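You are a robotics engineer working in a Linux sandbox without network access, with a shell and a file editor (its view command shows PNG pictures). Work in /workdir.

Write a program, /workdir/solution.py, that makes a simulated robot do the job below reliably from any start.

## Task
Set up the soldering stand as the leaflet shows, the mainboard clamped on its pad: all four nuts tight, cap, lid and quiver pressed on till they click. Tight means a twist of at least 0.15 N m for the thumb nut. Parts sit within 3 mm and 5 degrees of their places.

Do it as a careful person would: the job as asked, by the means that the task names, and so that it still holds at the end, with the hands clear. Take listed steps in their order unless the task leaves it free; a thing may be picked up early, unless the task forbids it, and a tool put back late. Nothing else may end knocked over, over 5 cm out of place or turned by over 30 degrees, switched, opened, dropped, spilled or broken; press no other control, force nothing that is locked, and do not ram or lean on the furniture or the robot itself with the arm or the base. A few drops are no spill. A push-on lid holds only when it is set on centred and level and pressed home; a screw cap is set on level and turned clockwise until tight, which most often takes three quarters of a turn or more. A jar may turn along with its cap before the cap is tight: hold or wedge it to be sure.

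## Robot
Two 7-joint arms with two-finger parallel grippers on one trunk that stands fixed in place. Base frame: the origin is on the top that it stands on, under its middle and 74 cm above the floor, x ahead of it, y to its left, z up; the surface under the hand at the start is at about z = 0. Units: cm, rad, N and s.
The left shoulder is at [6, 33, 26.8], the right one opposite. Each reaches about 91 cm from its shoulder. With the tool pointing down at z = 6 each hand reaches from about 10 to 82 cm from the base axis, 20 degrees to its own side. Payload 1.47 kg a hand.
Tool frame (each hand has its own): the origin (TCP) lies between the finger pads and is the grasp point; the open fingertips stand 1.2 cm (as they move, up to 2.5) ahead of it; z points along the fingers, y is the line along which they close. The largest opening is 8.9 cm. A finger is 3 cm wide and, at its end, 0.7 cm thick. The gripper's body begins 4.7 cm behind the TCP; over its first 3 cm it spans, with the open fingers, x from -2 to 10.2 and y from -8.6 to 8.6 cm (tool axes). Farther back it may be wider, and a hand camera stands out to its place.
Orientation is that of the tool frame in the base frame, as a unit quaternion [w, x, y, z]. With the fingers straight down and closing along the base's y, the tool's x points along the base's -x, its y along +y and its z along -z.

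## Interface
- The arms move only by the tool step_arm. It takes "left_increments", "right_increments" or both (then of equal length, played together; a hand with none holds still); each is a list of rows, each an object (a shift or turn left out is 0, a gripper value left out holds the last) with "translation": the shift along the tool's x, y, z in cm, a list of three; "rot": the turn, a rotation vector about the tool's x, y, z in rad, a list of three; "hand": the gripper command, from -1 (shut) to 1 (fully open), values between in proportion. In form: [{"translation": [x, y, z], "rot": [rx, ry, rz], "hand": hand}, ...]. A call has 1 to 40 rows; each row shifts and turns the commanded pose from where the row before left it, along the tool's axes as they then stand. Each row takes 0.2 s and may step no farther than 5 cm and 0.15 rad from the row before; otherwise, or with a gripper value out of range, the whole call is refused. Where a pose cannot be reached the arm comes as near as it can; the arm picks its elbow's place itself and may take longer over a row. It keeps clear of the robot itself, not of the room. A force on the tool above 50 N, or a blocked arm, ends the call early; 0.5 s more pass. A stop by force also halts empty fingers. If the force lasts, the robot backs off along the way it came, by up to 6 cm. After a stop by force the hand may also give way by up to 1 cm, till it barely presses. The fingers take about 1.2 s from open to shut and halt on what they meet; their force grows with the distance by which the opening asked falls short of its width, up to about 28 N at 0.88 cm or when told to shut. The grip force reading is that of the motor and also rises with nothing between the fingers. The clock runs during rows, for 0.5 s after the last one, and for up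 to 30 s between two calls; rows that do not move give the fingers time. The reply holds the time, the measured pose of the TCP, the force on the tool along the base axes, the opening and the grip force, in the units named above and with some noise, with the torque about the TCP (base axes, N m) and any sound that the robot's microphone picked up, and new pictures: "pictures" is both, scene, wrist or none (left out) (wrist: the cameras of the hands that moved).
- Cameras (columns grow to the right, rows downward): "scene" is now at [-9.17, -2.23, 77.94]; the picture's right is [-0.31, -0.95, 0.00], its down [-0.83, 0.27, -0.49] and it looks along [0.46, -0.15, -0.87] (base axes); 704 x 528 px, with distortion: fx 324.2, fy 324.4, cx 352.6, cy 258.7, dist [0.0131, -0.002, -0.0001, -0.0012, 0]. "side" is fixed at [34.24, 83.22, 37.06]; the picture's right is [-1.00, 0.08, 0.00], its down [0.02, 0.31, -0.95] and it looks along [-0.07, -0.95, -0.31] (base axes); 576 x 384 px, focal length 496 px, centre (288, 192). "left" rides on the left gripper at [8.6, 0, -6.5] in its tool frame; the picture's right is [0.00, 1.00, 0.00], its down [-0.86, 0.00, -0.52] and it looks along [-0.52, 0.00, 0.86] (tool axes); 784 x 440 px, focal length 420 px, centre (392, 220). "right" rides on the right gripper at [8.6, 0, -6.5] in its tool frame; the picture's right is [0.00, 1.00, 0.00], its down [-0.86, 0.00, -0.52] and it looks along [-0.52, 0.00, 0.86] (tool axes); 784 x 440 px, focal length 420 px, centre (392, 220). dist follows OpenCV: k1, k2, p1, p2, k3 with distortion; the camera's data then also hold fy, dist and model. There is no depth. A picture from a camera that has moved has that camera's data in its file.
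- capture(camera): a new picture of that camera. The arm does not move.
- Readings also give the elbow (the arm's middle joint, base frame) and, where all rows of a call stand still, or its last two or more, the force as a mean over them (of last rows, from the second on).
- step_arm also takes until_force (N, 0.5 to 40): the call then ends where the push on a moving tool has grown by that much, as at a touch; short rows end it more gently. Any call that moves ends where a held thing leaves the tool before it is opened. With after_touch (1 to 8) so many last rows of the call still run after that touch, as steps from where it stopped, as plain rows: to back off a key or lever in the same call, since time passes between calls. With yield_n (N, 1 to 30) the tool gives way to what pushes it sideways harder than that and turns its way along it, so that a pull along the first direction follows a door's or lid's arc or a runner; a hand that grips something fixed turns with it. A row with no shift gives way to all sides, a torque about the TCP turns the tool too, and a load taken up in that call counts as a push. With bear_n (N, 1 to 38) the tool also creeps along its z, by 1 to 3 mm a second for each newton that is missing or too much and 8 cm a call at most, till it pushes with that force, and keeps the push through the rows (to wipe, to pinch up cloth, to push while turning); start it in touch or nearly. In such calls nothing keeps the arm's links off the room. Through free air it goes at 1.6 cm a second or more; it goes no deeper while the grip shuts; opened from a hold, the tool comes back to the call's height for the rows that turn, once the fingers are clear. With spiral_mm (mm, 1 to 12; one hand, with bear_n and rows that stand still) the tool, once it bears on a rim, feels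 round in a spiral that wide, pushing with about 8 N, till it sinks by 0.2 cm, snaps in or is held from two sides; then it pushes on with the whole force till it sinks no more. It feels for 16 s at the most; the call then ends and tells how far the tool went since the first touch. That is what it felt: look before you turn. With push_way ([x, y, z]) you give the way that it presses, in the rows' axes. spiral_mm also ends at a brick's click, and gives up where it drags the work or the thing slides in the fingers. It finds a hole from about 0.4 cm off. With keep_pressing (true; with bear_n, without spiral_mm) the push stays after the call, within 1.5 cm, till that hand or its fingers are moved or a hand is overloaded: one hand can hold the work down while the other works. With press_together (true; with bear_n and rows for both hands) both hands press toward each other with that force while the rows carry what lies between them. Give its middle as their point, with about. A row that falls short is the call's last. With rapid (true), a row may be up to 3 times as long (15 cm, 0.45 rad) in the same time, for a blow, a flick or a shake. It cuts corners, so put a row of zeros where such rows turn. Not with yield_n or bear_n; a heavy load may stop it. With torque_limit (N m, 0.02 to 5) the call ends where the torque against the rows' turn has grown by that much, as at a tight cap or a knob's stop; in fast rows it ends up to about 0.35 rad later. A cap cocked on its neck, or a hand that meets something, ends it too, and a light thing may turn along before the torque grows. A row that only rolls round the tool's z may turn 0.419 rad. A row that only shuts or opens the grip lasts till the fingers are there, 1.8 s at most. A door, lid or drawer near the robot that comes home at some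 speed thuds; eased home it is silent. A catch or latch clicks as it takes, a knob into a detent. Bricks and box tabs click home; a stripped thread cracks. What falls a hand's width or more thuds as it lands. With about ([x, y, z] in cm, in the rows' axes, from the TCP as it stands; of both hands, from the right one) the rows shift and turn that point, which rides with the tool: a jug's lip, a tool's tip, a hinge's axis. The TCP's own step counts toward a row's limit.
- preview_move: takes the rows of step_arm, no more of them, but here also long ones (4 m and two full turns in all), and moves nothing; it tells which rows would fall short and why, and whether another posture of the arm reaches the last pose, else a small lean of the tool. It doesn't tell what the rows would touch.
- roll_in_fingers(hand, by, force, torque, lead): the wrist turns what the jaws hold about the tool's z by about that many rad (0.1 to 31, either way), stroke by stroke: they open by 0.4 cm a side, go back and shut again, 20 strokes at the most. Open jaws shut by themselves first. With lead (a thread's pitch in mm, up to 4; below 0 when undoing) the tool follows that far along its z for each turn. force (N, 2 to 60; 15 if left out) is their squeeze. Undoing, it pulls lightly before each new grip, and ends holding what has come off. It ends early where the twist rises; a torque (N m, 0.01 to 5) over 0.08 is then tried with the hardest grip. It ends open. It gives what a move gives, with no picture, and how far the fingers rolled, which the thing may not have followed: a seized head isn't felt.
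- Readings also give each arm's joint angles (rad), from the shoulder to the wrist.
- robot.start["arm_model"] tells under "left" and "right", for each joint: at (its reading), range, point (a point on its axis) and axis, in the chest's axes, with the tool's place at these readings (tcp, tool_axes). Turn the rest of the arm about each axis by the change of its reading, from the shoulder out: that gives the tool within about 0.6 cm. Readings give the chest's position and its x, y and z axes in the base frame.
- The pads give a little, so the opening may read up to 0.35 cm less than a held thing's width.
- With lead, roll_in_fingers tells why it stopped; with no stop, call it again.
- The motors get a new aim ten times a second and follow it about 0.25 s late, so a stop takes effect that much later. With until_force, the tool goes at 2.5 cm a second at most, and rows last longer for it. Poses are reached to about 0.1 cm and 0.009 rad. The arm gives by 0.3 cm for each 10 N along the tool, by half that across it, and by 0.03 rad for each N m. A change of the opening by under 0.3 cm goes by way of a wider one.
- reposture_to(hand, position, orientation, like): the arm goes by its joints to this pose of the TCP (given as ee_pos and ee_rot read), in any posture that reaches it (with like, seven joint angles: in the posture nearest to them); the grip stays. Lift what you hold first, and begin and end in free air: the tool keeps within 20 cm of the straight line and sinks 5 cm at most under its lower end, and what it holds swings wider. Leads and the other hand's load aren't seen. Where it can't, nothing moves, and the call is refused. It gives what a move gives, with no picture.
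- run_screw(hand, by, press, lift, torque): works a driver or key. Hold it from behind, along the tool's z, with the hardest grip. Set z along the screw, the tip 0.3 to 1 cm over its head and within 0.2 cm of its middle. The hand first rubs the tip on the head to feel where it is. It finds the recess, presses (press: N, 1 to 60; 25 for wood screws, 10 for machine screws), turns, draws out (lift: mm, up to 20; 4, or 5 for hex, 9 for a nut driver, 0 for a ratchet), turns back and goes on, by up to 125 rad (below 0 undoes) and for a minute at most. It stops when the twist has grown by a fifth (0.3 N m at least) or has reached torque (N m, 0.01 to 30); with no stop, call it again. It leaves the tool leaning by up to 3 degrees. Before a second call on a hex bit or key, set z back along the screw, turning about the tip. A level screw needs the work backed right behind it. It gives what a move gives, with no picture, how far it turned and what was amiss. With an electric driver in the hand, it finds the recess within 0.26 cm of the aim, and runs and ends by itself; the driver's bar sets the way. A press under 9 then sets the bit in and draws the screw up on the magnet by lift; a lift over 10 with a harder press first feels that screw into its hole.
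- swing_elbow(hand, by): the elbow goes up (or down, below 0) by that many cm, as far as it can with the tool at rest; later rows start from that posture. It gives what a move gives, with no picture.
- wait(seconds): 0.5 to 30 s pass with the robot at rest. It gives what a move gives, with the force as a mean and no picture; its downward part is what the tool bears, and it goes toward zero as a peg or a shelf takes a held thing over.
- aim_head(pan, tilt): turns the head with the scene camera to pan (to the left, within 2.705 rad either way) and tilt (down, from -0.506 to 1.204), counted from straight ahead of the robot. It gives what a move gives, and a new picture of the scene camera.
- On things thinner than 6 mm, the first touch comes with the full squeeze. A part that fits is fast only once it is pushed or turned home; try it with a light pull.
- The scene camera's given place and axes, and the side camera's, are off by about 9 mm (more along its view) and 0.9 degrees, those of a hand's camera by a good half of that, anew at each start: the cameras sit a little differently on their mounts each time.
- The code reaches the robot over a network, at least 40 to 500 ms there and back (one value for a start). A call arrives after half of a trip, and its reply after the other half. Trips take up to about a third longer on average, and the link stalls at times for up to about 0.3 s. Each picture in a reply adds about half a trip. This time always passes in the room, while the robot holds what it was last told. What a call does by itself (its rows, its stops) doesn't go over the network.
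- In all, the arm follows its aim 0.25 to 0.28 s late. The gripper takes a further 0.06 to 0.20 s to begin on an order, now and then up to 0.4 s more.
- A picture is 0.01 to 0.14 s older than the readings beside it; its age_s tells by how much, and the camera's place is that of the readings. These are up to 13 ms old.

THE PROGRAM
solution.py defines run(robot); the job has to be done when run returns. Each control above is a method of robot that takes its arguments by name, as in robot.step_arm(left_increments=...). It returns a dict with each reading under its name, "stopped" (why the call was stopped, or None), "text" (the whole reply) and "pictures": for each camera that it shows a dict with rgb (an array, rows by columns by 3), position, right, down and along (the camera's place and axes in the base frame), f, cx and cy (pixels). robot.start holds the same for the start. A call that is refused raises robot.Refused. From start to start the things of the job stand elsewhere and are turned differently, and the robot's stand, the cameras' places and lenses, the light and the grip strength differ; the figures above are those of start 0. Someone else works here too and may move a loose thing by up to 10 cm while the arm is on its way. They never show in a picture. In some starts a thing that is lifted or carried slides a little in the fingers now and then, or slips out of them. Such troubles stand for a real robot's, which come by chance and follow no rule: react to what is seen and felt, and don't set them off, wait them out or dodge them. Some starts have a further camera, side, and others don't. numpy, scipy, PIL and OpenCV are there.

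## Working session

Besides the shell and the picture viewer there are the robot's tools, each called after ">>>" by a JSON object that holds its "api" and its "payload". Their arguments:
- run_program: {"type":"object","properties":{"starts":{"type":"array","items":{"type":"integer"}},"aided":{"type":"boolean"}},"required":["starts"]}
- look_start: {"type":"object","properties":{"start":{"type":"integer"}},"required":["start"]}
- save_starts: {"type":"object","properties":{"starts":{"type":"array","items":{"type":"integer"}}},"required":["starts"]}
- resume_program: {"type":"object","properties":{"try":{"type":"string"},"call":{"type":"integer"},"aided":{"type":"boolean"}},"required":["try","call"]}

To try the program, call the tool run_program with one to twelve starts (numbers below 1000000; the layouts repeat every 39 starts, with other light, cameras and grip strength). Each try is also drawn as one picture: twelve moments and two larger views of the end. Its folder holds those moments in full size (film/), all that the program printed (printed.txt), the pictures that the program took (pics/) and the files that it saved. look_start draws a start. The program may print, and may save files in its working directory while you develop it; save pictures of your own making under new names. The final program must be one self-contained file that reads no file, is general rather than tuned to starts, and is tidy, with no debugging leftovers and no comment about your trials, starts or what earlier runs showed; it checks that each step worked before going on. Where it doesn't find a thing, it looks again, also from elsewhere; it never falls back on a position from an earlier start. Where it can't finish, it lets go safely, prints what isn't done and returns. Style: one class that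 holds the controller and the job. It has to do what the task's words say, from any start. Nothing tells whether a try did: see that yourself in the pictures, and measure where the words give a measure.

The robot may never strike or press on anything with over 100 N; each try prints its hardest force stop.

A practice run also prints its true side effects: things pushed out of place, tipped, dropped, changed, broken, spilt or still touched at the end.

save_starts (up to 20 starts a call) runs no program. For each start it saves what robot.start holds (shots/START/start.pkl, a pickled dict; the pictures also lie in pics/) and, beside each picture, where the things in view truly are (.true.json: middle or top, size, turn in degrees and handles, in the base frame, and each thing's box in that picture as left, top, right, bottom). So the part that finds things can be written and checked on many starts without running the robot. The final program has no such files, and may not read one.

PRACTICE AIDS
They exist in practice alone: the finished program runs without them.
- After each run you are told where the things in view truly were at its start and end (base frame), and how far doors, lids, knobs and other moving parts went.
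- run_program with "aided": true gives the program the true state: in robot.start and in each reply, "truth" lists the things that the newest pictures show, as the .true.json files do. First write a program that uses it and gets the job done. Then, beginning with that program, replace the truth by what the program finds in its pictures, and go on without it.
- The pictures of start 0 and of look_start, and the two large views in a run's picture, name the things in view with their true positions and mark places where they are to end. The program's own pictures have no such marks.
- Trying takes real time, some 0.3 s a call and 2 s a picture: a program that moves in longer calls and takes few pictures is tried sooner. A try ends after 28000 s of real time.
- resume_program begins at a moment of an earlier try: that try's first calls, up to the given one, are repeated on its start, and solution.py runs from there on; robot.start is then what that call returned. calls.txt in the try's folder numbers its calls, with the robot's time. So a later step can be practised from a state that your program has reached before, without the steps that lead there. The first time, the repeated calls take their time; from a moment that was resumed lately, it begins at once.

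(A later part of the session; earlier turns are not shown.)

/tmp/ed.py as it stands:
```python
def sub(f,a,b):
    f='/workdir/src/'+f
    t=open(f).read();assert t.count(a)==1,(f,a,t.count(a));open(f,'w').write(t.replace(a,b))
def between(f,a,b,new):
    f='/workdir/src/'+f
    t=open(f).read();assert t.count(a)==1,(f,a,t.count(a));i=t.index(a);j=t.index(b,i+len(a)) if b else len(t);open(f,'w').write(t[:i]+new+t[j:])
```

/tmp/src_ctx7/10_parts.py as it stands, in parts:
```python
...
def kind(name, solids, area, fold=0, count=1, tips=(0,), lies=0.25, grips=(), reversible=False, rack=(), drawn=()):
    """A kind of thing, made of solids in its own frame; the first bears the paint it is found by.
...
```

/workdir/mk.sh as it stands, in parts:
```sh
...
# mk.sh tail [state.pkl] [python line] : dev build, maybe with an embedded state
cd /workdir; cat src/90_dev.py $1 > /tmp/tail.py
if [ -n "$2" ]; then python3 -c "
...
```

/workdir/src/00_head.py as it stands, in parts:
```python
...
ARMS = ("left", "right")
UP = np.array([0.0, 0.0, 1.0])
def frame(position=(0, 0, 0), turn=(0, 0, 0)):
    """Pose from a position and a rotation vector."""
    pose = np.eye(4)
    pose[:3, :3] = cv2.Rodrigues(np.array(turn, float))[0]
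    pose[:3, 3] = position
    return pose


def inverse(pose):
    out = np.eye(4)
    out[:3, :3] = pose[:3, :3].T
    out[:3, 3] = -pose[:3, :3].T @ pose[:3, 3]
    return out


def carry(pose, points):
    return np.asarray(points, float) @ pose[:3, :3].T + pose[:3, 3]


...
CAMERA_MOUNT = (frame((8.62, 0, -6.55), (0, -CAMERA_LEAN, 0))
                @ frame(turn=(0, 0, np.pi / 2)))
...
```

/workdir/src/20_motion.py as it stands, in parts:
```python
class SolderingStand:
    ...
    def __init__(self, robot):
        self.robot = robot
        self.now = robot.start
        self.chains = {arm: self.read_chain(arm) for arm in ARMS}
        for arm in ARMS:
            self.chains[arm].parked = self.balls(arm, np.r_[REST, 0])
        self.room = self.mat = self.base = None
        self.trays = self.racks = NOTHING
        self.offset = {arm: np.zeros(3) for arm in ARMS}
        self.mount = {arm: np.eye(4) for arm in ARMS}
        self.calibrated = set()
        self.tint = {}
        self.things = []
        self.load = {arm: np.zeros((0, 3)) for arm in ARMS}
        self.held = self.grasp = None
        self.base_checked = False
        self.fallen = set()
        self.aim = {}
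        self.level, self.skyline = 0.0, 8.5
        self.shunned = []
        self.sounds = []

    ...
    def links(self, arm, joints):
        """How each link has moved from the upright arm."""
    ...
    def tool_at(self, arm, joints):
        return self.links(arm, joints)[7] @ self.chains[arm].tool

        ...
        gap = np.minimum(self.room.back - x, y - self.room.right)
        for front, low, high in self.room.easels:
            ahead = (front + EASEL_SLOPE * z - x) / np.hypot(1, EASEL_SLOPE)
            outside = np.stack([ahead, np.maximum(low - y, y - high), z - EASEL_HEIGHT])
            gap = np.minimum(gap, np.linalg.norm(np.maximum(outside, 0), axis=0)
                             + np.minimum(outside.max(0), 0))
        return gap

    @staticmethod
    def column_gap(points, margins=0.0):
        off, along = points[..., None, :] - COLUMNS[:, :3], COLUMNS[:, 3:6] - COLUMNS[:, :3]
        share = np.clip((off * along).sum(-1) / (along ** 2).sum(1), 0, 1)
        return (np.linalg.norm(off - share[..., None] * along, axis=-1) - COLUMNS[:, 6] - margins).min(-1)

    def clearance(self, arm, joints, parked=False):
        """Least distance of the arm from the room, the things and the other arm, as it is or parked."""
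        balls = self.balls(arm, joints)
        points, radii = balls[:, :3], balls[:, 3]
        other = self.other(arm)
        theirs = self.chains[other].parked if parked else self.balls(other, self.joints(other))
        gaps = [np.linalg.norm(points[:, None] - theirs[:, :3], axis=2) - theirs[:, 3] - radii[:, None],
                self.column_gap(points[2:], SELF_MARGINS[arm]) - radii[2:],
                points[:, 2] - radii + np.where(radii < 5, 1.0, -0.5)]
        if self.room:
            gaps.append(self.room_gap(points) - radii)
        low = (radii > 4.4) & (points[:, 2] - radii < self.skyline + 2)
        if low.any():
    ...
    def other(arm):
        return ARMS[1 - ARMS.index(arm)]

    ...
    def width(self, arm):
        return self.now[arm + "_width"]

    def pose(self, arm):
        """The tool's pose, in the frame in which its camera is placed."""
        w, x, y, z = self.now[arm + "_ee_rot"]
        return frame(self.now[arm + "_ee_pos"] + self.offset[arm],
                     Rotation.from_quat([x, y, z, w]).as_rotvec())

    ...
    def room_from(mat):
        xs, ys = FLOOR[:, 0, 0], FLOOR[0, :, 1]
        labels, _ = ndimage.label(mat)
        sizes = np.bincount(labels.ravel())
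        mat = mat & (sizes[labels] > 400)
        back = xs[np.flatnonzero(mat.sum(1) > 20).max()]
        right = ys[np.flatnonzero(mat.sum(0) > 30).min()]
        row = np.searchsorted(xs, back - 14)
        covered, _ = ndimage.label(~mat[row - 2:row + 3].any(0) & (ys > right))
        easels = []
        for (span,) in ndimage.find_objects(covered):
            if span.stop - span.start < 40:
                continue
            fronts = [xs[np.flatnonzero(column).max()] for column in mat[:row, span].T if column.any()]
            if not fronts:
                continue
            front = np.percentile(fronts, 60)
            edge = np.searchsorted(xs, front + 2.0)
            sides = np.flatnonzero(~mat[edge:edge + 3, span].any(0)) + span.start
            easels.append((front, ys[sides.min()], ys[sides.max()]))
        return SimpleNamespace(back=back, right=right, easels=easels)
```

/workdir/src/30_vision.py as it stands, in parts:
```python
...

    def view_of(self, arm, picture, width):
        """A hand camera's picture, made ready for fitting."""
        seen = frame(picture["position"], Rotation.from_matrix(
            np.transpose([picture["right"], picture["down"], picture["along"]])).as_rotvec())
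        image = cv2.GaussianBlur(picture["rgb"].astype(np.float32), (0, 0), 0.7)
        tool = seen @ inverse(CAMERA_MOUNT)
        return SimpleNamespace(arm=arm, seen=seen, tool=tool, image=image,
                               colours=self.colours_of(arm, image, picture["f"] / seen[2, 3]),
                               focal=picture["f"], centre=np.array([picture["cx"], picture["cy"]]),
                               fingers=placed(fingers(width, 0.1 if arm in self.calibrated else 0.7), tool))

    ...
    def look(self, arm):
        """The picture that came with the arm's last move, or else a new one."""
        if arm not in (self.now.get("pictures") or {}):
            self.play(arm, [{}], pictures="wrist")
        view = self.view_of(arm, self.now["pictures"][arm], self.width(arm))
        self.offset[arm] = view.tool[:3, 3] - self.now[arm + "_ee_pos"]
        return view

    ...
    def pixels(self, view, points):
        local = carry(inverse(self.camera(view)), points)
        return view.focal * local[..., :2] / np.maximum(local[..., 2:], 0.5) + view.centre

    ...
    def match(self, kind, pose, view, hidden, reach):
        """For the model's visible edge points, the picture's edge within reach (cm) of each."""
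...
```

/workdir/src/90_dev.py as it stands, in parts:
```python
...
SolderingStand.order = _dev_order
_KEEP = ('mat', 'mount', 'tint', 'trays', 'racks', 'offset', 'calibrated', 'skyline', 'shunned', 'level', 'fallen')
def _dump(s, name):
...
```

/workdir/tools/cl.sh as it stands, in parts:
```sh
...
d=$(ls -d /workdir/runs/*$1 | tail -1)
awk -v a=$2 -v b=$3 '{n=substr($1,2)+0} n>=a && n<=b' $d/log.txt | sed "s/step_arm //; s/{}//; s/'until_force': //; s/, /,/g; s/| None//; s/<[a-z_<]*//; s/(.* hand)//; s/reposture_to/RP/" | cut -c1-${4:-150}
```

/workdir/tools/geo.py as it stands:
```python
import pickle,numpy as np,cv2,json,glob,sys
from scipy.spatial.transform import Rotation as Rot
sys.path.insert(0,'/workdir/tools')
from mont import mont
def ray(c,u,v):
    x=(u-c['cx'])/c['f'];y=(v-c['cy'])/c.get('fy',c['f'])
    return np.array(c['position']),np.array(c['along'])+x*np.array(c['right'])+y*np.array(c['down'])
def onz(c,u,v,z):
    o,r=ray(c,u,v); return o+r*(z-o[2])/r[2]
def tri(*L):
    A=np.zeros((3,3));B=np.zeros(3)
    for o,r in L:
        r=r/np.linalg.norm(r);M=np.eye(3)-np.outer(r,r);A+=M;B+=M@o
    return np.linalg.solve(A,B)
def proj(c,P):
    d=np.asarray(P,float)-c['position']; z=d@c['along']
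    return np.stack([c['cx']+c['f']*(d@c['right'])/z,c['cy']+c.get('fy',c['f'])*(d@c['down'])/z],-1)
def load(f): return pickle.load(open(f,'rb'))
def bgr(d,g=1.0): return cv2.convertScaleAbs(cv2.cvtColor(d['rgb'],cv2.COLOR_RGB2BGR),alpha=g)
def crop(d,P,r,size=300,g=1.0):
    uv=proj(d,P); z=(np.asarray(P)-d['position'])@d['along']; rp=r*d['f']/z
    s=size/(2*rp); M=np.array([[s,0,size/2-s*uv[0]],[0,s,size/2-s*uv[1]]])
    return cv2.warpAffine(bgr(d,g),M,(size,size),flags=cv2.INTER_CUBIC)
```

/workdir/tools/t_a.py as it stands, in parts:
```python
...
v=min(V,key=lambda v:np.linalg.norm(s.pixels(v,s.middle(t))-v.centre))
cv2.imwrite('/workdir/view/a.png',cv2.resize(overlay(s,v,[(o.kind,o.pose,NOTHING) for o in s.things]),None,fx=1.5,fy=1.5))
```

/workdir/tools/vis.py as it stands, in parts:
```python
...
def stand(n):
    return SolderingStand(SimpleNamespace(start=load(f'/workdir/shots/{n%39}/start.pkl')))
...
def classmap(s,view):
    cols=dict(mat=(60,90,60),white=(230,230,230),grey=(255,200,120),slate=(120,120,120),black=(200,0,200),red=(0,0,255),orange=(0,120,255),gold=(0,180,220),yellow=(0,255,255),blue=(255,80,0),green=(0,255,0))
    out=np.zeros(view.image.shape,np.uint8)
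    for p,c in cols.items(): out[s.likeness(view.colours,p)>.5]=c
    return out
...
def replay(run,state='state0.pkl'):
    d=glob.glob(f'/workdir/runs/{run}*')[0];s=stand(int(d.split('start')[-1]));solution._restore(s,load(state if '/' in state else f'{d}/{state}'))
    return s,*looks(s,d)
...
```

```bash
cd /workdir/tools; grep -v "^ *$" ../runs/014_start106/printed.txt | sed -n 1,200p | awk '{print $3}' | sort | uniq -c | tr '\n' ' '; cat > z2.py <<'E'
from vis import *
s,L,view=replay('014_start106')
print(s.tint,s.room,[ (t.kind.name,t.pose[:2,3].round().tolist(),round(t.score,2)) for t in s.things])
V=[view(i) for i in range(7)];print([v.arm[0] for v in V])
k=int(np.argmin([np.linalg.norm(v.seen[:2,3]-[37.5,18.9]) for v in V]));v=V[k]
u=s.pixels(v,np.array([37.5,18.9,1.])).astype(int);print(u,v.colours[u[1],u[0]],v.image[u[1],u[0]])
cv2.imwrite('/workdir/view/a.png',np.hstack([v.image[...,::-1].astype(np.uint8),classmap(s,v)]))
E
python3 z2.py
```

```text
      3 =====       2 FAILED       4 POSTURE       1 RESULT       4 bar       2 base       2 calibration      10 cap       1 examine       8 follow       2 hold       1 iron       1 left       3 lid       9 locate      11 mainboard      12 nut       8 plan      11 pot       8 quiver       1 reel       1 right       1 short      13 spacer       2 tin       4 tray       2 wiper {'right': array([-0.19, -0.18], dtype=float32), 'left': array([-0.19, -0.19], dtype=float32)} namespace(back=np.float64(66.0), right=np.float64(-84.5), easels=[(np.float64(44.5), np.float64(-43.0), np.float64(-1.0)), (np.float64(26.199999999999996), np.float64(5.5), np.float64(35.0)), (np.float64(44.5), np.float64(41.5), np.float64(87.0))]) [('base', [23.0, -22.0], np.float64(0.86)), ('reel', [29.0, -65.0], np.float64(0.84)), ('wiper', [36.0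, -15.0], np.float64(0.83)), ('iron', [35.0, -59.0], np.float64(0.66)), ('tin', [15.0, -46.0], np.float64(0.7)), ('pot', [5.0, -18.0], np.float64(0.81)), ('mainboard', [18.0, 1.0], np.float64(0.67)), ('bar', [17.0, -32.0], np.float64(0.49)), ('lid', [51.0, -54.0], np.float64(0.79)), ('cap', [25.0, -45.0], np.float64(0.73)), ('nut', [3.0, -11.0], np.float64(0.79)), ('nut', [47.0, 3.0], np.float64(0.78)), ('nut', [11.0, 19.0], np.float64(0.72)), ('nut', [34.0, -14.0], np.float64(0.4)), ('spacer', [24.0, -6.0], np.float64(0.63)), ('spacer', [38.0, -7.0], np.float64(0.62)), ('spacer', [39.0, -4.0], np.float64(0.59)), ('spacer', [21.0, 6.0], np.float64(0.5)), ('quiver', [20.0, -71.0], np.float64(0.61))]
['r', 'r', 'r', 'r', 'r', 'l', 'l']
[286 262] [ 1.01 -0.1  -0.2   0.11] [161.83  70.78  52.51]
```

```bash
cd /workdir/tools; cat > z2.py <<'E'
from vis import *
ims=[]
for f in sorted(glob.glob('/workdir/runs/01[34]*/state0.pkl')):
    st=load(f);r=st['room'];b=np.array(st['things'][0]['pose'])
    print(f[14:26],r['back'],r['right'],b[:2,3].round(),[tuple(map(lambda v:round(float(v),1),(r['back']-e[0],e[1]-r['right'],e[2]-e[1]))) for e in r['easels']])
    ims.append(np.uint8(st['mat'][::-1,::-1])*255)
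cv2.imwrite('/workdir/view/a.png',cv2.resize(np.vstack([np.hstack(ims[i:i+5]) for i in (0,5,10)]),None,fx=.6,fy=.6,interpolation=cv2.INTER_AREA))
E
python3 z2.py
```

```text
013_start40/ 76.0 -65.5 [33. -2.] [(22.0, 42.0, 41.5), (22.0, 126.0, 45.0)]
013_start46/ 76.0 -89.0 [ 30. -22.] [(22.5, 41.5, 41.0), (22.0, 125.0, 43.5)]
013_start52/ 75.5 -64.5 [33. -2.] [(21.5, 41.5, 41.5), (21.0, 124.0, 43.5)]
013_start59/ 70.0 -100.0 [ 28. -37.] [(20.5, 42.5, 41.0), (22.5, 124.0, 42.0)]
013_start60/ 74.5 -54.5 [32.  8.] [(21.0, 41.5, 42.0), (21.5, 123.0, 41.0)]
013_start64/ 69.5 -69.0 [29. -6.] [(21.0, 41.0, 41.5), (20.3, 124.0, 44.5)]
013_start67/ 66.0 -84.5 [ 23. -22.] [(22.0, 42.0, 41.0), (21.0, 125.0, 45.0)]
013_start71/ 76.0 -94.5 [ 33. -32.] [(21.5, 42.0, 41.0), (21.5, 124.0, 44.0)]
014_start103 69.0 -69.5 [29. -6.] [(20.5, 41.5, 42.0), (21.0, 123.5, 44.0)]
014_start106 66.0 -84.5 [ 23. -22.] [(21.5, 41.5, 42.0), (39.8, 90.0, 29.5), (21.5, 126.0, 45.5)]
014_start79/ 74.5 -64.5 [33. -2.] [(21.0, 41.0, 42.0), (19.5, 124.0, 45.0)]
014_start80/ 70.5 -79.0 [ 28. -17.] [(21.5, 40.5, 41.5), (23.0, 123.0, 42.0)]
014_start85/ 74.0 -89.0 [ 30. -22.] [(20.5, 41.5, 40.5), (21.5, 122.5, 41.5)]
014_start98/ 71.0 -99.5 [ 28. -37.] [(22.5, 41.5, 41.5), (21.5, 123.0, 43.5)]
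014_start99/ 74.5 -54.0 [32.  8.] [(21.5, 42.0, 41.5), (22.5, 123.0, 40.5)]
```

```bash
cd /workdir/tools; cat > z3.py <<'E'
from ed import *
f='20_motion.py'
sub(f,"""        covered, _ = ndimage.label(~mat[row - 2:row + 3].any(0) & (ys > right))""","""        covered, _ = ndimage.label(~mat[row - 2:row + 20].any(0) & (ys > right))""")
sub(f,"""            front = np.percentile(fronts, 60)
""","""            front = max(np.percentile(fronts, 60), back - 27)
""")
sub(f,"""        self.calibrated = set()
""","""        self.standoffs = {arm: [] for arm in ARMS}
        self.calibrated = set()
""")
f='30_vision.py'
between(f,"    def view_of(","        return SimpleNamespace(arm=arm, seen",'''    @staticmethod
    def place_of(picture):
        return frame(picture["position"], Rotation.from_matrix(
            np.transpose([picture["right"], picture["down"], picture["along"]])).as_rotvec())

    def view_of(self, arm, picture, width):
        """A hand camera's picture, made ready for fitting."""
        seen = self.place_of(picture)
        image = cv2.GaussianBlur(picture["rgb"].astype(np.float32), (0, 0), 0.7)
        tool = seen @ frame(-UP * np.median(self.standoffs[arm] or [0.0])) @ inverse(CAMERA_MOUNT)
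''')
sub(f,"""        view = self.view_of(arm, self.now["pictures"][arm], self.width(arm))
""","""        seen = self.place_of(self.now["pictures"][arm])
        if seen[2, 2] < -0.7:
            # The camera's given place may stand out from its mount, along its view.
            self.standoffs[arm].append(((seen @ inverse(CAMERA_MOUNT))[2, 3] - self.now[arm + "_ee_pos"][2]) / seen[2, 2])
        view = self.view_of(arm, self.now["pictures"][arm], self.width(arm))
""")
sub('90_dev.py',"'level', 'fallen')","'level', 'fallen', 'standoffs')")
E
python3 z3.py; cd ..; python3 tools/lg.py 014_start85 200 790 . 62
```

```text
200#87  short [-.03 .05 .62] [.5,-.6,1.4] T
203#89 follow mainboard [-.03 . .] .011 .73
203#89 ===== 12 tin
216#95 locate tin [31.18 -68.53 .12] 0 .9
216#95 plan tin right direct 1.9 [.23 . 3.3] lean 10 slants [10,10] to [18.6 -26.1 1.1] 0 
224#98 follow tin [.02 .07 .] -.0 .83
232#102 hold tin [-.11 -.02 1.95] change [-.05 -.02 -.] [. -.004 -.] .77
241#107 POSTURE refused: it found no way there; nothing moved LIKE[-.34,-1.45,1.04,3.06,.91,1.61,-.79] pos[19.0,-25.9,9.0]
247#110 hold tin [-.1 -.02 1.94] change [.01 . -.01] [. -. -.] .81
247#110 follow base [-.02 .08 -.03] -.001 .49
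278#124 locate base [29.56 -22.3 .12] 0 .83
290#128 locate tin [31.3 -68.42 .15] 0 .89
290#128 plan tin right direct 1.9 [.23 . 3.3] lean 10 slants [10,10] to [18.6 -26.1 1.1] 0 
299#131 follow tin [.02 .02 .] -.0 .83
306#134 hold tin [-.07 -.02 2.05] change [-.06 -.02 -.] [-.001 -.003 .] .76
316#139 POSTURE refused: it found no way there; nothing moved LIKE[-.34,-1.45,1.03,3.06,.9,1.62,-.79] pos[18.9,-25.9,9.2]
322#142 hold tin [-.06 -.02 2.04] change [.01 -. -.01] [-. -.002 .] .81
322#142 follow base [-.02 .05 -.01] .001 .5
327#144  short [.07 -.04 .03] [-.2,-.3,.4] T
329#146 follow tin [.02 -.04 -.] .0 .78
329#146 ===== 13 reel
344#152 locate reel [38.82 -55.01 .65] 1 .88
344#152 plan reel right direct .51 [-.7 . 2.61] lean 0 slants [0,0] to [18.5 -19.1 1.1] 0 
352#155 follow reel [-.04 .05 .] -.0 .75
359#158 hold reel [-.74 -.01 .01] change [.03 -.01 -.] [-.001 .009 -.] .65
364#160 POSTURE refused: it found no way there; nothing moved LIKE[.22,-1.1,.84,3.09,.81,1.15,-.52] pos[19.0,-18.6,8.9]
368#163 hold reel [-.74 -.01 .01] change [.01 -.01 .] [. -.005 -.] .62
368#163 follow base [.04 .07 .03] .0 .52
377#165  short [.05 .01 .02] [.3,-.4,-2.3] T
380#167 follow reel [-.03 -.05 -.] -.0 .71
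380#167 ===== 14 cap
395#174 locate cap [49.21 -50.93 .57] 20 .75
395#174 plan cap right direct .9 [. . 2.75] lean 0 slants [20,0] to [18.6 -19. 4.2] 0 
404#177 follow cap [.01 .05 -.] -.009 .78
410#180 hold cap [-. -.02 2.09] change [.01 -.02 -.] [-.001 .001 -.] .62
422#186 hold cap [-.01 -.01 2.09] change [-. . -.] [-. -.002 .] .7
422#186 follow base [-. . .02] -.0 .57
423#187 ODD lower<insert<bring_in<attemp None right hand out of reach,approached as far as the arm can: row 3 (row 3: the arm would meet the robot's body; short by .3 cm and .0 rad)
427#188  short [.1 .04 1.82] [-1.0,-.2,.0] 
429#190 POSTURE refused: it found no way there; nothing moved LIKE[.02,-1.45,1.0,3.06,1.0,1.49,-.71] pos[18.6,-19.0,10.0]
435#193 hold cap [-.02 -.01 2.08] change [-.01 -. -.01] [-. -. -.] .7
435#193 follow base [-.01 -.01 .01] .0 .54
442#195  short [. -.07 2.13] [.0,.4,-.8] 
444#197 POSTURE refused: it found no way there; nothing moved LIKE[.02,-1.45,1.0,3.06,1.0,1.49,-.71] pos[18.6,-19.0,10.0]
448#200 hold cap [-.02 -.01 2.07] change [-.01 -. -.01] [-. -. .] .7
448#200 follow base [.01 -.01 .01] .0 .55
455#202  short [-.07 -.01 2.01] [.2,.1,-.1] 
486#217 locate cap [49.05 -50.86 .62] 23 .75
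486#217 plan cap right direct 1.12 [-.12 . 2.74] lean 10 slants [14,10] to [18.6 -19. 4.2] 0 
494#220 follow cap [.02 -.01 -.] .019 .7
501#223 hold cap [. -. 2.2] change [-. -. .] [.001 .005 .] .57
512#228 hold cap [.02 -.03 2.22] change [.02 -.03 .02] [.001 -. .] .73
512#228 follow base [-.04 -.03 -.01] -.002 .6
517#230  short [-. -.01 .69] [-.6,-1.0,-.5] 
520#231  short [.04 -. .62] [.1,.3,-.9] 
532#232 ODD insert<bring_in<attempt<fill None right hand out of reach,approached as far as the arm can: row 1,2,3 (row 1: the arm would meet the robot's body; short by .0 cm and .0 rad)
532#232  short [.04 -. .62] [.6,-.3,-.3] 
535#233  short [.04 -. .62] [.2,-.6,.0] 
537#234 POSTURE refused: it found no way there; nothing moved LIKE[.13,-1.12,.68,3.13,.84,1.22,-2.27] pos[18.6,-19.4,9.1]
542#237 hold cap [.02 -.04 2.22] change [-. -. -.] [.001 . .] .72
542#237 follow base [-.01 -. .01] .0 .58
547#239  short [.03 .01 .76] [.0,.3,.4] 
... 105
```

```bash
cd /workdir; cat > tools/cq.sh <<'E'
#!/bin/bash
# cq.sh run a b : calls a..b with joints, without forces
d=$(ls -d /workdir/runs/*$1 | tail -1)
awk -v a=$2 -v b=$3 '{n=substr($1,2)+0} n>=a && n<=b' $d/log.txt | sed "s/step_arm //; s/{[^}]*}//; s/ F\[[^]]*\]//; s/ g[0-9.]* / /; s/, /,/g; s/| None//; s/<[a-z_<]*//; s/(.* hand)//; s/reposture_to/RP/; s/\([[,-]\)0\./\1./g; s/ other.*//; s/right hand out of reach,approached as far as the arm can/OOR/; s/refused: it found no way there; nothing moved/REFUSED/" | cut -c1-${4:-170}
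E
chmod +x tools/cq.sh; tools/cq.sh 014_start85 159 166; tools/cq.sh 014_start85 183 195; tools/cq.sh 014_start85 226 231
```

```text
#159 t362.3 r n11 lower  -> [39.4,-55.48,7.74] w4.92 q[-.44,.04,-.15,2.48,.01,.62,-.07]  | 
#160 t363.9 RP r n0 swing  -> [34.19,-24.01,8.5] w4.92 q[-.05,-.36,.32,2.85,.43,.65,-.31]  | 
#160 t363.9 RP r n0 swing  -> [34.19,-24.01,8.5] w4.92 q[-.05,-.36,.32,2.85,.43,.65,-.31] | REFUSED | LIKE[.22,-1.1,.84,3.09,.81,1.15,-.52] pos[19.0,-18.6,8.9]
#161 t365.3 r n2 rise  -> [34.2,-24.18,14.08] w4.92 q[-.06,-.53,.29,2.78,.38,.89,-.27]  | 
#162 t366.9 RP r n0 swing  -> [20.17,-17.48,13.97] w4.92 q[.16,-1.12,.7,2.96,.64,1.27,-.5]  | 
#163 t368.4 r n2 travel  -> [19.05,-18.49,8.77] w4.92 q[.5,-.93,.49,3.12,.48,.96,-.27]  | 
#164 t370.2 r n4 lower  -> [19.13,-18.41,7.99] w4.92 q[.55,-.87,.45,3.14,.44,.89,-.23]  | 
#165 t377.1 r n23 lower  -> [19.14,-18.48,3.74] w4.92 q[1.7,-1.24,-1.35,3.09,-1.33,1.25,.86] | row 23 : TOUCH | 
#166 t378.4 r n1 grip  -> [19.16,-18.53,3.72] w6.11 q[1.69,-1.24,-1.35,3.09,-1.33,1.25,.85]  | 
#183 t416.4 RP r n0 swing  -> [42.58,-41.55,29.2] w2.56 q[-.34,-.13,.06,1.97,.08,1.56,-.57]  | 
#184 t418.1 RP r n0 swing  -> [28.2,-17.54,27.94] w2.56 q[-.26,-.79,.5,2.44,.5,1.57,-.68]  | 
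#185 t419.7 RP r n0 swing  -> [20.13,-17.46,13.98] w2.56 q[-.11,-1.39,.9,2.93,.88,1.52,-.74]  | 
#186 t421.5 r n2 travel  -> [18.62,-18.99,9.07] w2.56 q[.55,-1.0,.44,3.15,.44,.99,-.25]  | 
#187 t423.1 r n4 lower  -> [18.66,-18.97,8.69] w2.56 q[.57,-.98,.42,3.16,.43,.96,-.23]  | OOR: row 3 (row 3: the arm would meet the robot's body; short by 0.3 cm and 0.0 
#188 t427.4 r n18 lower  -> [18.67,-18.97,8.7] w2.56 q[.57,-.98,.42,3.16,.43,.96,-.23]  | 
#189 t428.3 r n1 lower  -> [18.52,-19.03,9.01] w2.56 q[.57,-1.0,.42,3.16,.42,.99,-.22]  | 
#190 t429.4 r n1 travel  -> [18.43,-19.24,10.0] w2.56 q[.56,-1.05,.4,3.14,.4,1.05,-.23]  | 
#190 t429.4 RP r n0 swing  -> [18.43,-19.24,10.0] w2.56 q[.56,-1.05,.4,3.14,.4,1.05,-.23] | REFUSED | LIKE[.02,-1.45,1.0,3.06,1.0,1.49,-.71] pos[18.6,-19.0,10.0]
#191 t431.5 r n2 rise  -> [20.05,-17.34,14.0] w2.56 q[.5,-.98,.38,3.0,.35,1.11,-.23]  | 
#192 t433.1 RP r n0 swing  -> [20.09,-17.39,13.98] w2.56 q[-.11,-1.39,.9,2.93,.88,1.52,-.73]  | 
#193 t435.0 r n2 travel  -> [18.55,-19.11,9.16] w2.56 q[.58,-1.02,.4,3.16,.41,1.0,-.23]  | 
#194 t436.8 r n4 lower  -> [18.57,-19.09,9.0] w2.56 q[.58,-1.01,.41,3.16,.42,.98,-.23]  | 
#195 t441.7 r n21 lower  -> [18.57,-19.09,9.0] w2.56 q[.58,-1.01,.41,3.16,.42,.98,-.23]  | 
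#226 t507.6 RP r n0 swing  -> [33.65,-23.0,25.44] w2.58 q[-.3,-.6,.42,2.44,.39,1.42,-1.27]  | 
#227 t509.9 RP r n0 swing  -> [20.38,-17.68,13.94] w2.58 q[-.34,-1.37,.88,2.91,.96,1.66,-2.51]  | 
#228 t511.7 r n2 travel  -> [18.98,-19.18,9.11] w2.58 q[.28,-.97,.5,3.12,.66,1.08,-2.15]  | 
#229 t513.6 r n4 lower  -> [18.84,-19.29,8.11] w2.58 q[.34,-.93,.46,3.14,.64,1.01,-2.13]  | 
#230 t516.9 r n13 lower  -> [18.82,-19.29,7.66] w2.58 q[.4,-.89,.38,3.16,.58,.95,-2.08]  | 
#231 t519.6 r n10 lower  -> [18.86,-19.28,7.59] w2.58 q[.42,-.88,.36,3.16,.56,.94,-2.07]  | 
```

```bash
cd /workdir/tools; cat > t_null.py <<'E'
from vis import *
import re
s=stand(0);D={a:[] for a in ARMS}
for f in glob.glob('/workdir/runs/014*/log.txt'):
    last={};cnt={}
    for l in open(f):
        m=re.match(r'#(\d+) t([\d.]+) (\w+) (\w) n(\d+) (\w+).* q(\[.*?\]) \|',l)
        if not m or m[3]=='aim_head': continue
        a='left' if m[4]=='l' else 'right';q=np.array(eval(m[7]))
        if m[3]=='reposture_to': last[a]=q;cnt[a]=0;continue
        if a not in last: continue
        cnt[a]+=int(m[5]);D[a].append((last[a],q,cnt[a],m[6],f[-16:-8]+m[1]))
def null(a,q):
    ch=s.chains[a];mv=s.links(a,q);t=mv[7]@ch.tool
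    ax=np.einsum("nij,nj->ni",mv[:7,:3,:3],ch.axes);p=np.einsum("nij,nj->ni",mv[:7,:3,:3],ch.points)+mv[:7,:3,3]
    n=np.linalg.svd(np.c_[np.cross(ax,t[:3,3]-p),30*ax].T)[2][-1];return n*np.sign(n[2])
if __name__=='__main__':
  for a in ARMS:
    R=[r for r in D[a] if r[3]=='let_go' or r[3]=='grip' and r[2]>15]
    for q0,q,c,w,tag in R[::max(1,len(R)//16)]:
        T=s.tool_at(a,q);o=T[:2,3]-s.chains[a].points[0,:2]
        print(a[0],c,'R',round(np.linalg.norm(o)),'az',round(np.arctan2(o[1],o[0])*s.chains[a].axes[0,2],2),'q3',q0[2],'->',q)
E
python3 t_null.py
```

```text
l 24 R 24 az -0.43 q3 -0.0 -> [-0.41 -0.28 -0.03  3.06 -0.01  0.37 -0.99]
l 17 R 34 az 0.8 q3 -0.02 -> [ 0.81  0.08 -0.01  2.54  0.01  0.7   0.  ]
l 24 R 41 az 1.37 q3 0.14 -> [ 1.18  0.22  0.18  2.46 -0.09  0.47  0.13]
l 69 R 52 az 0.94 q3 0.04 -> [ 0.92  0.35  0.02  2.03 -0.01  0.76 -0.1 ]
l 70 R 52 az 0.94 q3 0.03 -> [ 0.9   0.48  0.04  1.96 -0.02  0.77  0.01]
l 24 R 37 az -0.05 q3 0.06 -> [-0.13  0.1   0.06  2.61  0.12  0.44  0.63]
l 27 R 45 az 1.07 q3 0.04 -> [ 1.02  0.17  0.05  2.31 -0.01  0.67  1.26]
l 24 R 62 az 1.4 q3 0.02 -> [1.28 0.74 0.06 1.57 0.27 0.83 1.35]
l 24 R 62 az 1.41 q3 0.02 -> [1.28 0.68 0.07 1.7  0.35 0.69 1.51]
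l 34 R 39 az 1.27 q3 0.07 -> [ 1.21  0.21  0.08  2.19 -0.06  1.08 -0.05]
l 24 R 41 az 0.38 q3 0.03 -> [ 0.34  0.2   0.04  2.48 -0.02  0.46 -0.88]
l 23 R 59 az 1.19 q3 0.01 -> [ 1.18  0.5   0.01  1.63 -0.01  1.01  1.19]
l 20 R 37 az 0.78 q3 -0.01 -> [ 0.78 -0.06  0.    2.59  0.01  0.61 -0.77]
l 24 R 22 az 0.1 q3 -1.0 -> [ 1.14 -1.64 -1.52  3.   -1.53  1.64  2.58]
l 24 R 37 az 0.79 q3 -0.03 -> [ 0.81 -0.09 -0.02  2.59  0.    0.63 -0.79]
l 26 R 61 az 1.38 q3 -0.0 -> [1.26 0.93 0.04 1.22 0.24 1.26 0.72]
l 36 R 60 az 1.28 q3 -0.0 -> [1.17 0.75 0.02 1.19 0.22 1.48 0.67]
l 37 R 29 az 0.48 q3 0.04 -> [ 0.87 -0.67  0.15  3.06 -1.11  0.88  2.01]
l 46 R 27 az 0.58 q3 0.04 -> [ 1.09 -0.96  0.19  2.91 -0.78  1.27  1.68]
r 24 R 58 az 1.18 q3 0.03 -> [ 1.15  0.62  0.04  1.77 -0.04  0.76 -0.36]
r 31 R 52 az 0.95 q3 0.03 -> [ 0.91  0.39  0.04  2.02 -0.02  0.75 -0.09]
r 75 R 39 az 0.66 q3 -0.01 -> [0.64 0.01 0.   2.48 0.07 0.69 0.81]
r 27 R 22 az -0.11 q3 -1.0 -> [ 0.68 -1.15 -0.81  2.92 -0.74  1.3  -1.04]
r 24 R 50 az -0.66 q3 0.06 -> [-0.7   0.43  0.04  2.12 -0.03  0.6  -0.38]
r 17 R 28 az -0.39 q3 -0.0 -> [-0.39 -0.22 -0.    2.92 -0.01  0.44  0.14]
r 42 R 29 az -0.6 q3 -0.0 -> [-0.47 -0.26  0.02  2.4  -0.19  1.4  -0.39]
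r 27 R 34 az 0.88 q3 0.01 -> [ 0.87 -0.31  0.01  2.62  0.01  0.83 -2.41]
r 23 R 38 az 0.2 q3 -0.01 -> [ 0.2   0.1  -0.    2.57  0.    0.47 -0.85]
r 46 R 47 az 0.76 q3 0.02 -> [ 1.03  0.52  0.03  1.4  -0.56  1.92  2.45]
r 31 R 52 az -0.7 q3 -0.03 -> [-0.67  0.36 -0.03  2.03  0.02  0.75  2.96]
r 34 R 52 az -0.67 q3 0.05 -> [-0.65  0.24 -0.02  1.99  0.01  0.9  -0.2 ]
r 25 R 44 az -0.96 q3 -0.09 -> [-0.93  0.34 -0.03  2.19  0.03  0.78  0.06]
r 21 R 47 az -0.39 q3 -0.0 -> [-0.34  0.55 -0.01  1.86 -0.1   1.08 -0.28]
r 17 R 43 az 0.8 q3 0.01 -> [ 0.78  0.21  0.02  2.4  -0.01  0.54 -0.02]
r 24 R 30 az -0.15 q3 0.0 -> [-0.16 -0.34  0.01  2.85  0.    0.62  1.2 ]
r 39 R 53 az 1.13 q3 -0.01 -> [1.13 0.28 0.   1.95 0.   0.91 0.05]
```

```bash
cd /workdir; python3 tools/lg.py 014_start79 480 1010 "plan|ODD|POSTURE|=====|follow base|FELL|short" 50
```

```text
482#216  short [-.06 -.08 -.08] [.1,.2,-2.7] nd): it sank and bears again,or is held fro snap
486#218 ===== 15 wiper
502#227 plan wiper right direct .28 [. . 3.11] lean 0 slants [0,0] to [29.4 -9.1 1.1] 0 
541#246 plan wiper right direct .2 [. . 3.11] lean 0 slants [0,0] to [29.4 -9.1 1.1] 0 
566#258 follow base [-.1 .09 .01] .0 .71
570#260  short [-.04 -.04 .31] [-.1,.2,.2] T
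571#261  short [-.04 -.02 .33] [.0,-.8,1.1] T
578#262  short [-.14 . -.07] [.5,-.3,.8] nd): it sank and bears again,or is held fro 
581#264 ===== 16 pot
593#270 plan pot right direct 1.11 [-.96 . 3.06] lean 10 slants [1,10] to [36.7 -8.8 1.1] 0 
599#273 ODD travel<seize<attempt<fill<ru None right hand out of reach,approached as far as the arm can: row 1 (row 1: the arm would meet the robot's body; short by 1.0 cm and .0 rad) hardest press o
612#277 plan pot right direct 1.1 [-.96 . 3.06] lean 10 slants [1,10] to [36.7 -8.8 1.1] 0 
618#280 ODD travel<seize<attempt<fill<ru None right hand out of reach,approached as far as the arm can: row 1 (row 1: the arm would meet the robot's body; short by 1.1 cm and .0 rad) hardest press o
632#284 plan pot right direct 1.09 [-.96 . 3.06] lean 10 slants [1,10] to [36.7 -8.8 1.1] 0 
638#287 ODD travel<seize<attempt<fill<ru None right hand out of reach,approached as far as the arm can: row 1 (row 1: the arm would meet the robot's body; short by 1.2 cm and .0 rad) hardest press o
651#291 plan pot right direct 1.08 [-.96 . 3.06] lean 10 slants [1,10] to [36.7 -8.8 1.1] 0 
657#294 ODD travel<seize<attempt<fill<ru None right hand out of reach,approached as far as the arm can: row 1 (row 1: the arm would meet the robot's body; short by 1.1 cm and .0 rad) hardest press o
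670#298 plan pot right direct 1.09 [-.96 . 3.06] lean 10 slants [1,10] to [36.7 -8.8 1.1] 0 
677#301 ODD travel<seize<attempt<fill<ru None right hand out of reach,approached as far as the arm can: row 1 (row 1: the arm would meet the robot's body; short by 1.1 cm and .0 rad) hardest press o
691#306 plan pot right direct 1.1 [-.96 . 3.06] lean 10 slants [1,10] to [36.7 -8.8 1.1] 0 
697#309 ODD travel<seize<attempt<fill<ru None right hand out of reach,approached as far as the arm can: row 1 (row 1: the arm would meet the robot's body; short by 1.2 cm and .0 rad) hardest press o
710#313 plan pot right direct 1.1 [-.96 . 3.06] lean 10 slants [1,10] to [36.7 -8.8 1.1] 0 
716#316 ODD travel<seize<attempt<fill<ru None right hand out of reach,approached as far as the arm can: row 1 (row 1: the arm would meet the robot's body; short by 1.0 cm and .0 rad) hardest press o
730#320 plan pot right direct 1.13 [-.96 . 3.06] lean 10 slants [1,10] to [36.7 -8.8 1.1] 0 
735#323 ODD travel<seize<attempt<fill<ru None right hand out of reach,approached as far as the arm can: row 1 (row 1: the arm would meet the robot's body; short by 1.2 cm and .0 rad) hardest press o
735#323 ===== 17 lid
737#324 POSTURE refused: it found no way there; nothing moved LIKE[-.19,-.99,.47,2.31,.47,1.78,2.9] pos[23.1,-15.4,35.4]
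738#325 ODD rise<park<travel<views_from< None right hand out of reach,approached as far as the arm can: row 1 (row 1: the arm would meet the robot's body; short by 1.9 cm and .0 rad) hardest press o
754#333 plan lid left direct .0 [. . 2.45] lean 0 slants [0,0] to [36.7 -8.8 3.3] 0 
773#343 follow base [.02 -.12 -.06] -.003 .76
778#345  short [.01 -.04 -.35] [.0,.7,-.3] 
792#350 follow base [. .04 -.04] -.0 .61
792#350 follow base [-. . -.02] -.0 .6
822#360 plan lid right direct .03 [. . 2.45] lean 0 slants [1,0] to [36.7 -8.8 3.2] 0 entered
847#371 follow base [.05 .03 .04] .0 .59
847#371 follow base [. -. .02] .0 .6
872#381 plan lid right direct .15 [. . 2.45] lean 0 slants [4,0] to [36.7 -8.8 3.2] 0 entered
896#392 follow base [.01 -.03 .06] -.0 .66
896#392 follow base [. -. .01] .0 .66
922#402 plan lid right direct .09 [. . 2.45] lean 0 slants [2,0] to [36.7 -8.9 3.2] 0 entered
946#413 follow base [. -.04 .] -.0 .58
946#413 follow base [. -. .] -.0 .58
972#423 plan lid left direct .21 [. . 2.45] lean 0 slants [4,0] to [36.7 -8.8 3.2] 0 entered
999#435 follow base [.08 -.04 -.] -.004 .62
999#435 follow base [-. . .] .0 .63
```

```bash
cd /workdir; grep -n -m2 "hardest press" runs/014_start79/log.txt | cut -c1-330; n=$(grep -m1 "hardest press" runs/014_start79/log.txt | sed 's/^#\([0-9]*\).*/\1/'); tools/cq.sh 014_start79 $((n-4)) $((n+2)) 130;  tools/cq.sh 014_start79 271 274 130; grep -l "hardest press" runs/01[34]*/log.txt; python3 tools/lg.py 014_start79 252 392 . 30
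```

```text
146:#146 t328.6 step_arm r n11 lower<lift<attempt<fill<run< {'until_force': 9.0} -> [12.32, -23.63, 6.08] F[0.4, -0.4, 0.3] w3.77 g28.1 q[1.4, -0.97, -0.86, 3.13, -0.59, 1.24, 0.74] | row 8 (right hand): the arm was blocked (forearm on something outside) | the right forearm leant on something, up to 85 N / hardest press of base,
147:#147 t333.7 step_arm r n22 lower<lift<attempt<fill<run< {'until_force': 3.0} -> [12.27, -23.34, 3.53] F[-0.1, 0.4, -0.8] w3.77 g28.4 q[1.42, -0.85, -0.98, 3.16, -0.68, 1.08, 0.73] | None | the right forearm leant on something, up to 6 N / hardest press of base, trunk or arm so far: 84 N / stops so far: 1
#142 t317.6 r n1 grip  -> [12.21,-23.44,8.11] w5.12 q[.42,-.95,.52,3.11,.48,1.32,-.08]  | 
#143 t320.6 r n7 lower  -> [12.13,-23.43,4.86] w5.12 q[1.32,-.87,-.79,3.16,-.52,1.12,.65]  | 
#144 t323.7 r n12 lower  -> [12.11,-23.44,3.44] w5.12 q[1.42,-.84,-.98,3.16,-.68,1.07,.73]  | 
#145 t325.2 r n1 grip  -> [12.11,-23.44,3.45] w3.77 q[1.42,-.84,-.97,3.16,-.68,1.07,.73]  | 
#146 t328.6 r n11 lower  -> [12.32,-23.63,6.08] w3.77 q[1.4,-.97,-.86,3.13,-.59,1.24,.74] | row 8 : the arm was blocked (forearm o
#147 t333.7 r n22 lower  -> [12.27,-23.34,3.53] w3.77 q[1.42,-.85,-.98,3.16,-.68,1.08,.73]  | the right forearm leant on something
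#148 t335.0 r n1 grip  -> [12.26,-23.34,3.52] w5.18 q[1.42,-.85,-.98,3.16,-.68,1.07,.73]  | hardest press of base,trunk or arm so 
#271 t596.5 RP r n0 swing  -> [19.61,-19.54,21.66] w8.85 q[.27,-1.2,.34,2.85,.37,1.46,2.07]  | hardest press of base,trunk or arm 
#272 t598.3 RP r n0 swing  -> [23.74,-21.83,14.03] w8.85 q[-.41,-1.46,.92,2.93,.92,1.57,2.9]  | hardest press of base,trunk or arm
#273 t599.3 r n3 travel  -> [23.52,-21.96,13.01] w8.85 q[-.4,-1.5,.96,2.96,.96,1.58,2.89]  | OOR: row 1 (row 1: the arm would meet
#274 t605.5 RP r n0 swing  -> [21.84,-22.09,14.63] w8.85 q[.63,-1.05,-.02,3.03,-.02,1.16,-1.82]  | hardest press of base,trunk or 
runs/013_start52/log.txt
runs/014_start79/log.txt
253#108 follow mainboard [-.13 -.09 .] .011 .65
253#108 ===== 12 tin
269#117 ODD travel<views_from<views_on<l None left hand out of reach,approached as far as the arm can: row 1 (row 1: the arm would meet the other arm; short by .6 cm and .0 rad)
269#117 locate tin [12.18 -23.54 .07] 0 .89
269#117 plan tin right direct 2.95 [1.14 . 3.24] lean 20 slants [20,20] to [29.4 8.9 1.] 0 
280#123 follow tin [-.01 .01 .] .0 .78
308#137 ODD travel<views_from<views_on<l None left hand out of reach,approached as far as the arm can: row 1 (row 1: the arm would meet the other arm; short by .4 cm and .0 rad)
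308#137 locate tin [12.19 -23.55 .04] 1 .89
308#137 plan tin right direct 2.96 [1.14 . 3.24] lean 20 slants [20,20] to [29.4 8.9 1.] 0 
318#142 follow tin [-.05 .04 .] -.0 .78
325#145 hold tin [.63 .01 1.99] change [-.04 .01 -.] [.002 -.006 -.001] .77
329#146 ODD lower<lift stopped in row 8 (right hand): the arm was blocked (forearm on something outside)
337#149 ODD let_go<lift<attempt<fill<run stopped in row 4 (right hand): the arm was blocked (forearm on something outside)
355#158 ODD travel<views_from<views_on<l None left hand out of reach,approached as far as the arm can: row 1 (row 1: the arm would meet the other arm; short by .7 cm and .0 rad) hardest press of bas
355#158 locate tin [12.3 -23.39 .03] 2 .85
355#158 plan tin left direct 2.88 [-.47 . 3.3] lean 10 slants [10,10] to [29.4 8.9 1.] 0 
367#162 follow tin [.08 -. .] .0 .81
374#165 hold tin [-.72 .02 1.92] change [-.04 .02 -.] [.001 . -.] .77
383#169 hold tin [-.71 .02 1.92] change [.01 . -.] [.001 .002 -.] .83
383#169 follow base [.06 -.03 .05] -.006 .58
387#171  short [.03 -.04 .01] [.7,.3,1.2] T
390#173 follow tin [.03 -.01 .] .0 .83
390#173 ===== 13 reel
```

```bash
cd /workdir/tools; cat > t_null2.py <<'E'
from t_null import *
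rows=[]
for f in glob.glob('/workdir/runs/014*/log.txt'):
    last={}
    for l in open(f):
        m=re.match(r'#(\d+) t([\d.]+) (\w+) (\w) n(\d+) (\w+).* q(\[.*?\]) \|',l)
        if not m or m[3]=='aim_head': continue
        a='left' if m[4]=='l' else 'right';q=np.array(eval(m[7]))
        if m[3]=='step_arm' and a in last:
            q0=last[a];mid=(q+q0)/2;n=null(a,mid);d=(q-q0)@n
            def el(q):
                e=carry(s.links(a,q)[3],s.chains[a].points[3]);e[1]=abs(e[1])-33;return e
            mv=np.linalg.norm((s.tool_at(a,q)-s.tool_at(a,q0))[:3,3])
            rows.append((d,mv,int(m[5]),el(q0),el(q),q0,q,a[0]+f[-11:-8]+'#'+m[1]))
        last[a]=q
print(len(rows),np.percentile([abs(r[0]) for r in rows],[50,90,99]))
for r in sorted(rows,key=lambda r:-abs(r[0]))[:34]: print(f"{r[0]:.2f} mv{r[1]:.0f} n{r[2]}",r[3].round(),r[4].round(),'q2-4',r[5][1:4],r[6][1:4],r[7])
big=[r for r in rows if abs(r[5][2])>.4 and abs(r[0])<.06 and r[1]>3]
print(len(big))
for r in big[::max(1,len(big)//12)]: print(f"{r[0]:.2f} mv{r[1]:.0f} n{r[2]}",r[3].round(),r[4].round(),'q2-4',r[5][1:4],r[6][1:4],r[7])
E
python3 t_null2.py
```

```text
1616 [0.   0.01 0.78]
-3.13 mv7 n3 [ 10. -28.  36.] [-20.  -0.  42.] q2-4 [-1.37  0.83  2.97] [-1.13 -0.93  3.16] lt99#61
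-3.00 mv8 n3 [-17.  -9.  44.] [-1. 26. 40.] q2-4 [-1.09  0.63  2.96] [-1.17 -1.14  3.09] rt98#195
-3.00 mv4 n23 [-12.   8.  49.] [15. 26. 37.] q2-4 [-0.87  0.45  3.14] [-1.24 -1.35  3.09] rt85#165
-2.01 mv3 n7 [-14.   6.  48.] [ 5. 20. 49.] q2-4 [-0.95  0.52  3.11] [-0.87 -0.79  3.16] rt79#143
-1.41 mv8 n3 [-21. -10.  35.] [-12.  10.  48.] q2-4 [-1.37  1.07  2.76] [-0.91  0.52  3.11] rt79#122
-1.27 mv6 n2 [-22.  -7.  35.] [-14.  10.  47.] q2-4 [-1.4   0.9   2.93] [-1.    0.42  3.16] rt85#200
-1.26 mv5 n2 [-22.  -7.  35.] [-14.  11.  46.] q2-4 [-1.39  0.9   2.93] [-1.02  0.4   3.16] rt85#193
-1.22 mv5 n2 [-22.  -7.  35.] [-14.  10.  47.] q2-4 [-1.39  0.9   2.93] [-1.    0.44  3.15] rt85#186
-1.14 mv6 n2 [-19. -13.  36.] [-16.   4.  47.] q2-4 [-1.37  0.87  2.91] [-0.99  0.46  3.14] rt85#286
-1.13 mv6 n2 [-19. -13.  36.] [-16.   4.  47.] q2-4 [-1.37  0.87  2.91] [-1.    0.47  3.14] rt85#295
-1.11 mv5 n2 [-19. -13.  36.] [-16.   4.  47.] q2-4 [-1.37  0.88  2.91] [-0.99  0.49  3.13] rt85#277
-1.11 mv5 n2 [-19. -13.  36.] [-15.   4.  47.] q2-4 [-1.37  0.88  2.91] [-0.97  0.5   3.12] rt85#228
-1.10 mv5 n2 [-19. -13.  36.] [-16.   4.  47.] q2-4 [-1.37  0.88  2.91] [-1.    0.5   3.13] rt85#246
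-1.10 mv5 n2 [-19. -13.  36.] [-16.   4.  47.] q2-4 [-1.36  0.87  2.91] [-0.99  0.49  3.12] rt85#237
-0.94 mv6 n2 [-13.  14.  45.] [-7. 26. 33.] q2-4 [-1.07 -0.57  2.95] [-1.42 -1.16  2.99] r103#273
-0.78 mv8 n3 [-16. -10.  44.] [-11.   0.  52.] q2-4 [-1.11  0.67  2.95] [-0.75  0.38  3.16] rt98#159
-0.78 mv8 n3 [-16. -10.  44.] [-11.   0.  51.] q2-4 [-1.1   0.67  2.95] [-0.76  0.38  3.16] rt98#166
-0.78 mv8 n3 [-17. -10.  43.] [-10.   0.  52.] q2-4 [-1.12  0.66  2.96] [-0.74  0.38  3.16] rt98#152
-0.76 mv8 n3 [-17.  -6.  44.] [-14.   6.  48.] q2-4 [-1.05  0.89  2.8 ] [-0.95  0.52  3.11] rt79#141
-0.74 mv8 n3 [-17. -10.  43.] [-11.  -0.  51.] q2-4 [-1.12  0.66  2.96] [-0.76  0.4   3.16] rt98#116
-0.70 mv8 n3 [-16. -10.  44.] [-11.  -0.  51.] q2-4 [-1.11  0.66  2.96] [-0.76  0.42  3.16] rt98#123
-0.60 mv8 n3 [-17.  -9.  44.] [-11.  -0.  51.] q2-4 [-1.09  0.62  2.97] [-0.76  0.42  3.16] rt98#109
-0.57 mv5 n2 [-19.   1.  43.] [-13.   8.  48.] q2-4 [-1.12  0.7   2.96] [-0.93  0.49  3.12] rt85#163
-0.53 mv7 n3 [-18.  -1.  44.] [-11.   5.  51.] q2-4 [-1.09  0.64  2.97] [-0.8   0.47  3.14] r103#166
-0.44 mv3 n7 [-20.  -0.  42.] [-20.   5.  40.] q2-4 [-1.13 -0.93  3.16] [-1.17 -1.28  3.14] lt99#63
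-0.24 mv3 n7 [-12.  10.  48.] [-7.  9. 52.] q2-4 [-0.91  0.52  3.11] [-0.73  0.41  3.16] rt79#124
-0.24 mv2 n12 [ 5. 20. 49.] [ 7. 20. 49.] q2-4 [-0.87 -0.79  3.16] [-0.84 -0.98  3.16] rt79#144
-0.19 mv1 n4 [-16.   4.  47.] [-14.   6.  48.] q2-4 [-1.    0.47  3.14] [-0.93  0.37  3.16] rt85#296
-0.18 mv1 n13 [-14.   5.  48.] [-13.   6.  49.] q2-4 [-0.93  0.46  3.14] [-0.89  0.36  3.16] rt85#239
-0.17 mv1 n13 [-14.   5.  48.] [-13.   6.  49.] q2-4 [-0.93  0.46  3.14] [-0.89  0.36  3.16] rt85#279
-0.14 mv1 n13 [-14.   5.  48.] [-13.   6.  49.] q2-4 [-0.93  0.46  3.14] [-0.89  0.38  3.16] rt85#230
-0.14 mv1 n13 [-14.   5.  48.] [-12.   7.  49.] q2-4 [-0.93  0.42  3.15] [-0.88  0.34  3.16] rt85#288
-0.14 mv1 n4 [-16.   4.  47.] [-14.   6.  48.] q2-4 [-1.    0.5   3.13] [-0.94  0.43  3.15] rt85#247
-0.13 mv3 n7 [ 8. -9. 55.] [  8. -11.  54.] q2-4 [0.12 0.15 2.34] [0.2  0.06 2.35] rt80#202
40
0.01 mv5 n2 [ 23. -24.  31.] [ 23. -24.  32.] q2-4 [1.26 0.51 0.55] [1.25 0.52 0.68] lt79#113
0.01 mv12 n5 [ 6. 23. 46.] [12. 18. 50.] q2-4 [-0.96 -0.9   3.14] [-0.81 -0.82  2.78] rt79#150
0.00 mv6 n2 [-9. 19. 44.] [-10.  20.  41.] q2-4 [-1.05 -1.05  3.  ] [-1.18 -0.83  2.91] rt98#70
-0.02 mv5 n2 [-6. -7. 53.] [-9. -8. 51.] q2-4 [-0.62  0.57  2.96] [-0.78  0.49  2.88] rt98#107
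0.01 mv5 n5 [ 1. 25. 42.] [-1. 26. 39.] q2-4 [-1.07 -1.24  3.08] [-1.23 -1.    3.05] rt98#199
-0.01 mv6 n2 [-17.   9.  44.] [-18.  10.  41.] q2-4 [-1.07 -0.96  3.04] [-1.2  -0.78  2.94] rt98#270
0.02 mv4 n5 [13. 29. 26.] [14. 29. 27.] q2-4 [-1.6  -1.5   3.02] [-1.63 -1.26  2.99] r106#120
-0.00 mv3 n7 [-7. 26. 33.] [-8. 26. 33.] q2-4 [-1.42 -1.16  3.  ] [-1.39 -1.31  3.03] r103#275
0.02 mv3 n7 [-20.  12.  35.] [-19.  13.  37.] q2-4 [-1.35 -1.23  3.12] [-1.23 -1.42  3.12] r103#399
-0.00 mv5 n2 [-10. -11.  49.] [-12. -11.  47.] q2-4 [-0.83  0.79  2.95] [-0.95  0.67  2.86] rt85#108
-0.02 mv6 n2 [-10. -11.  49.] [-12. -11.  47.] q2-4 [-0.84  0.8   2.95] [-0.95  0.66  2.85] rt85#140
-0.01 mv7 n3 [ 7. 30. 27.] [14. 28. 32.] q2-4 [-1.63 -1.13  3.04] [-1.5  -1.03  2.8 ] rt85#147
-0.00 mv4 n11 [-20.   6.  41.] [-22.   4.  37.] q2-4 [-1.11 -1.38  3.14] [-1.3  -1.11  3.13] lt99#66
-0.00 mv4 n11 [-1. 29. 25.] [ 0. 29. 25.] q2-4 [-1.64 -1.52  3.  ] [-1.67 -1.28  2.97] lt99#86
```

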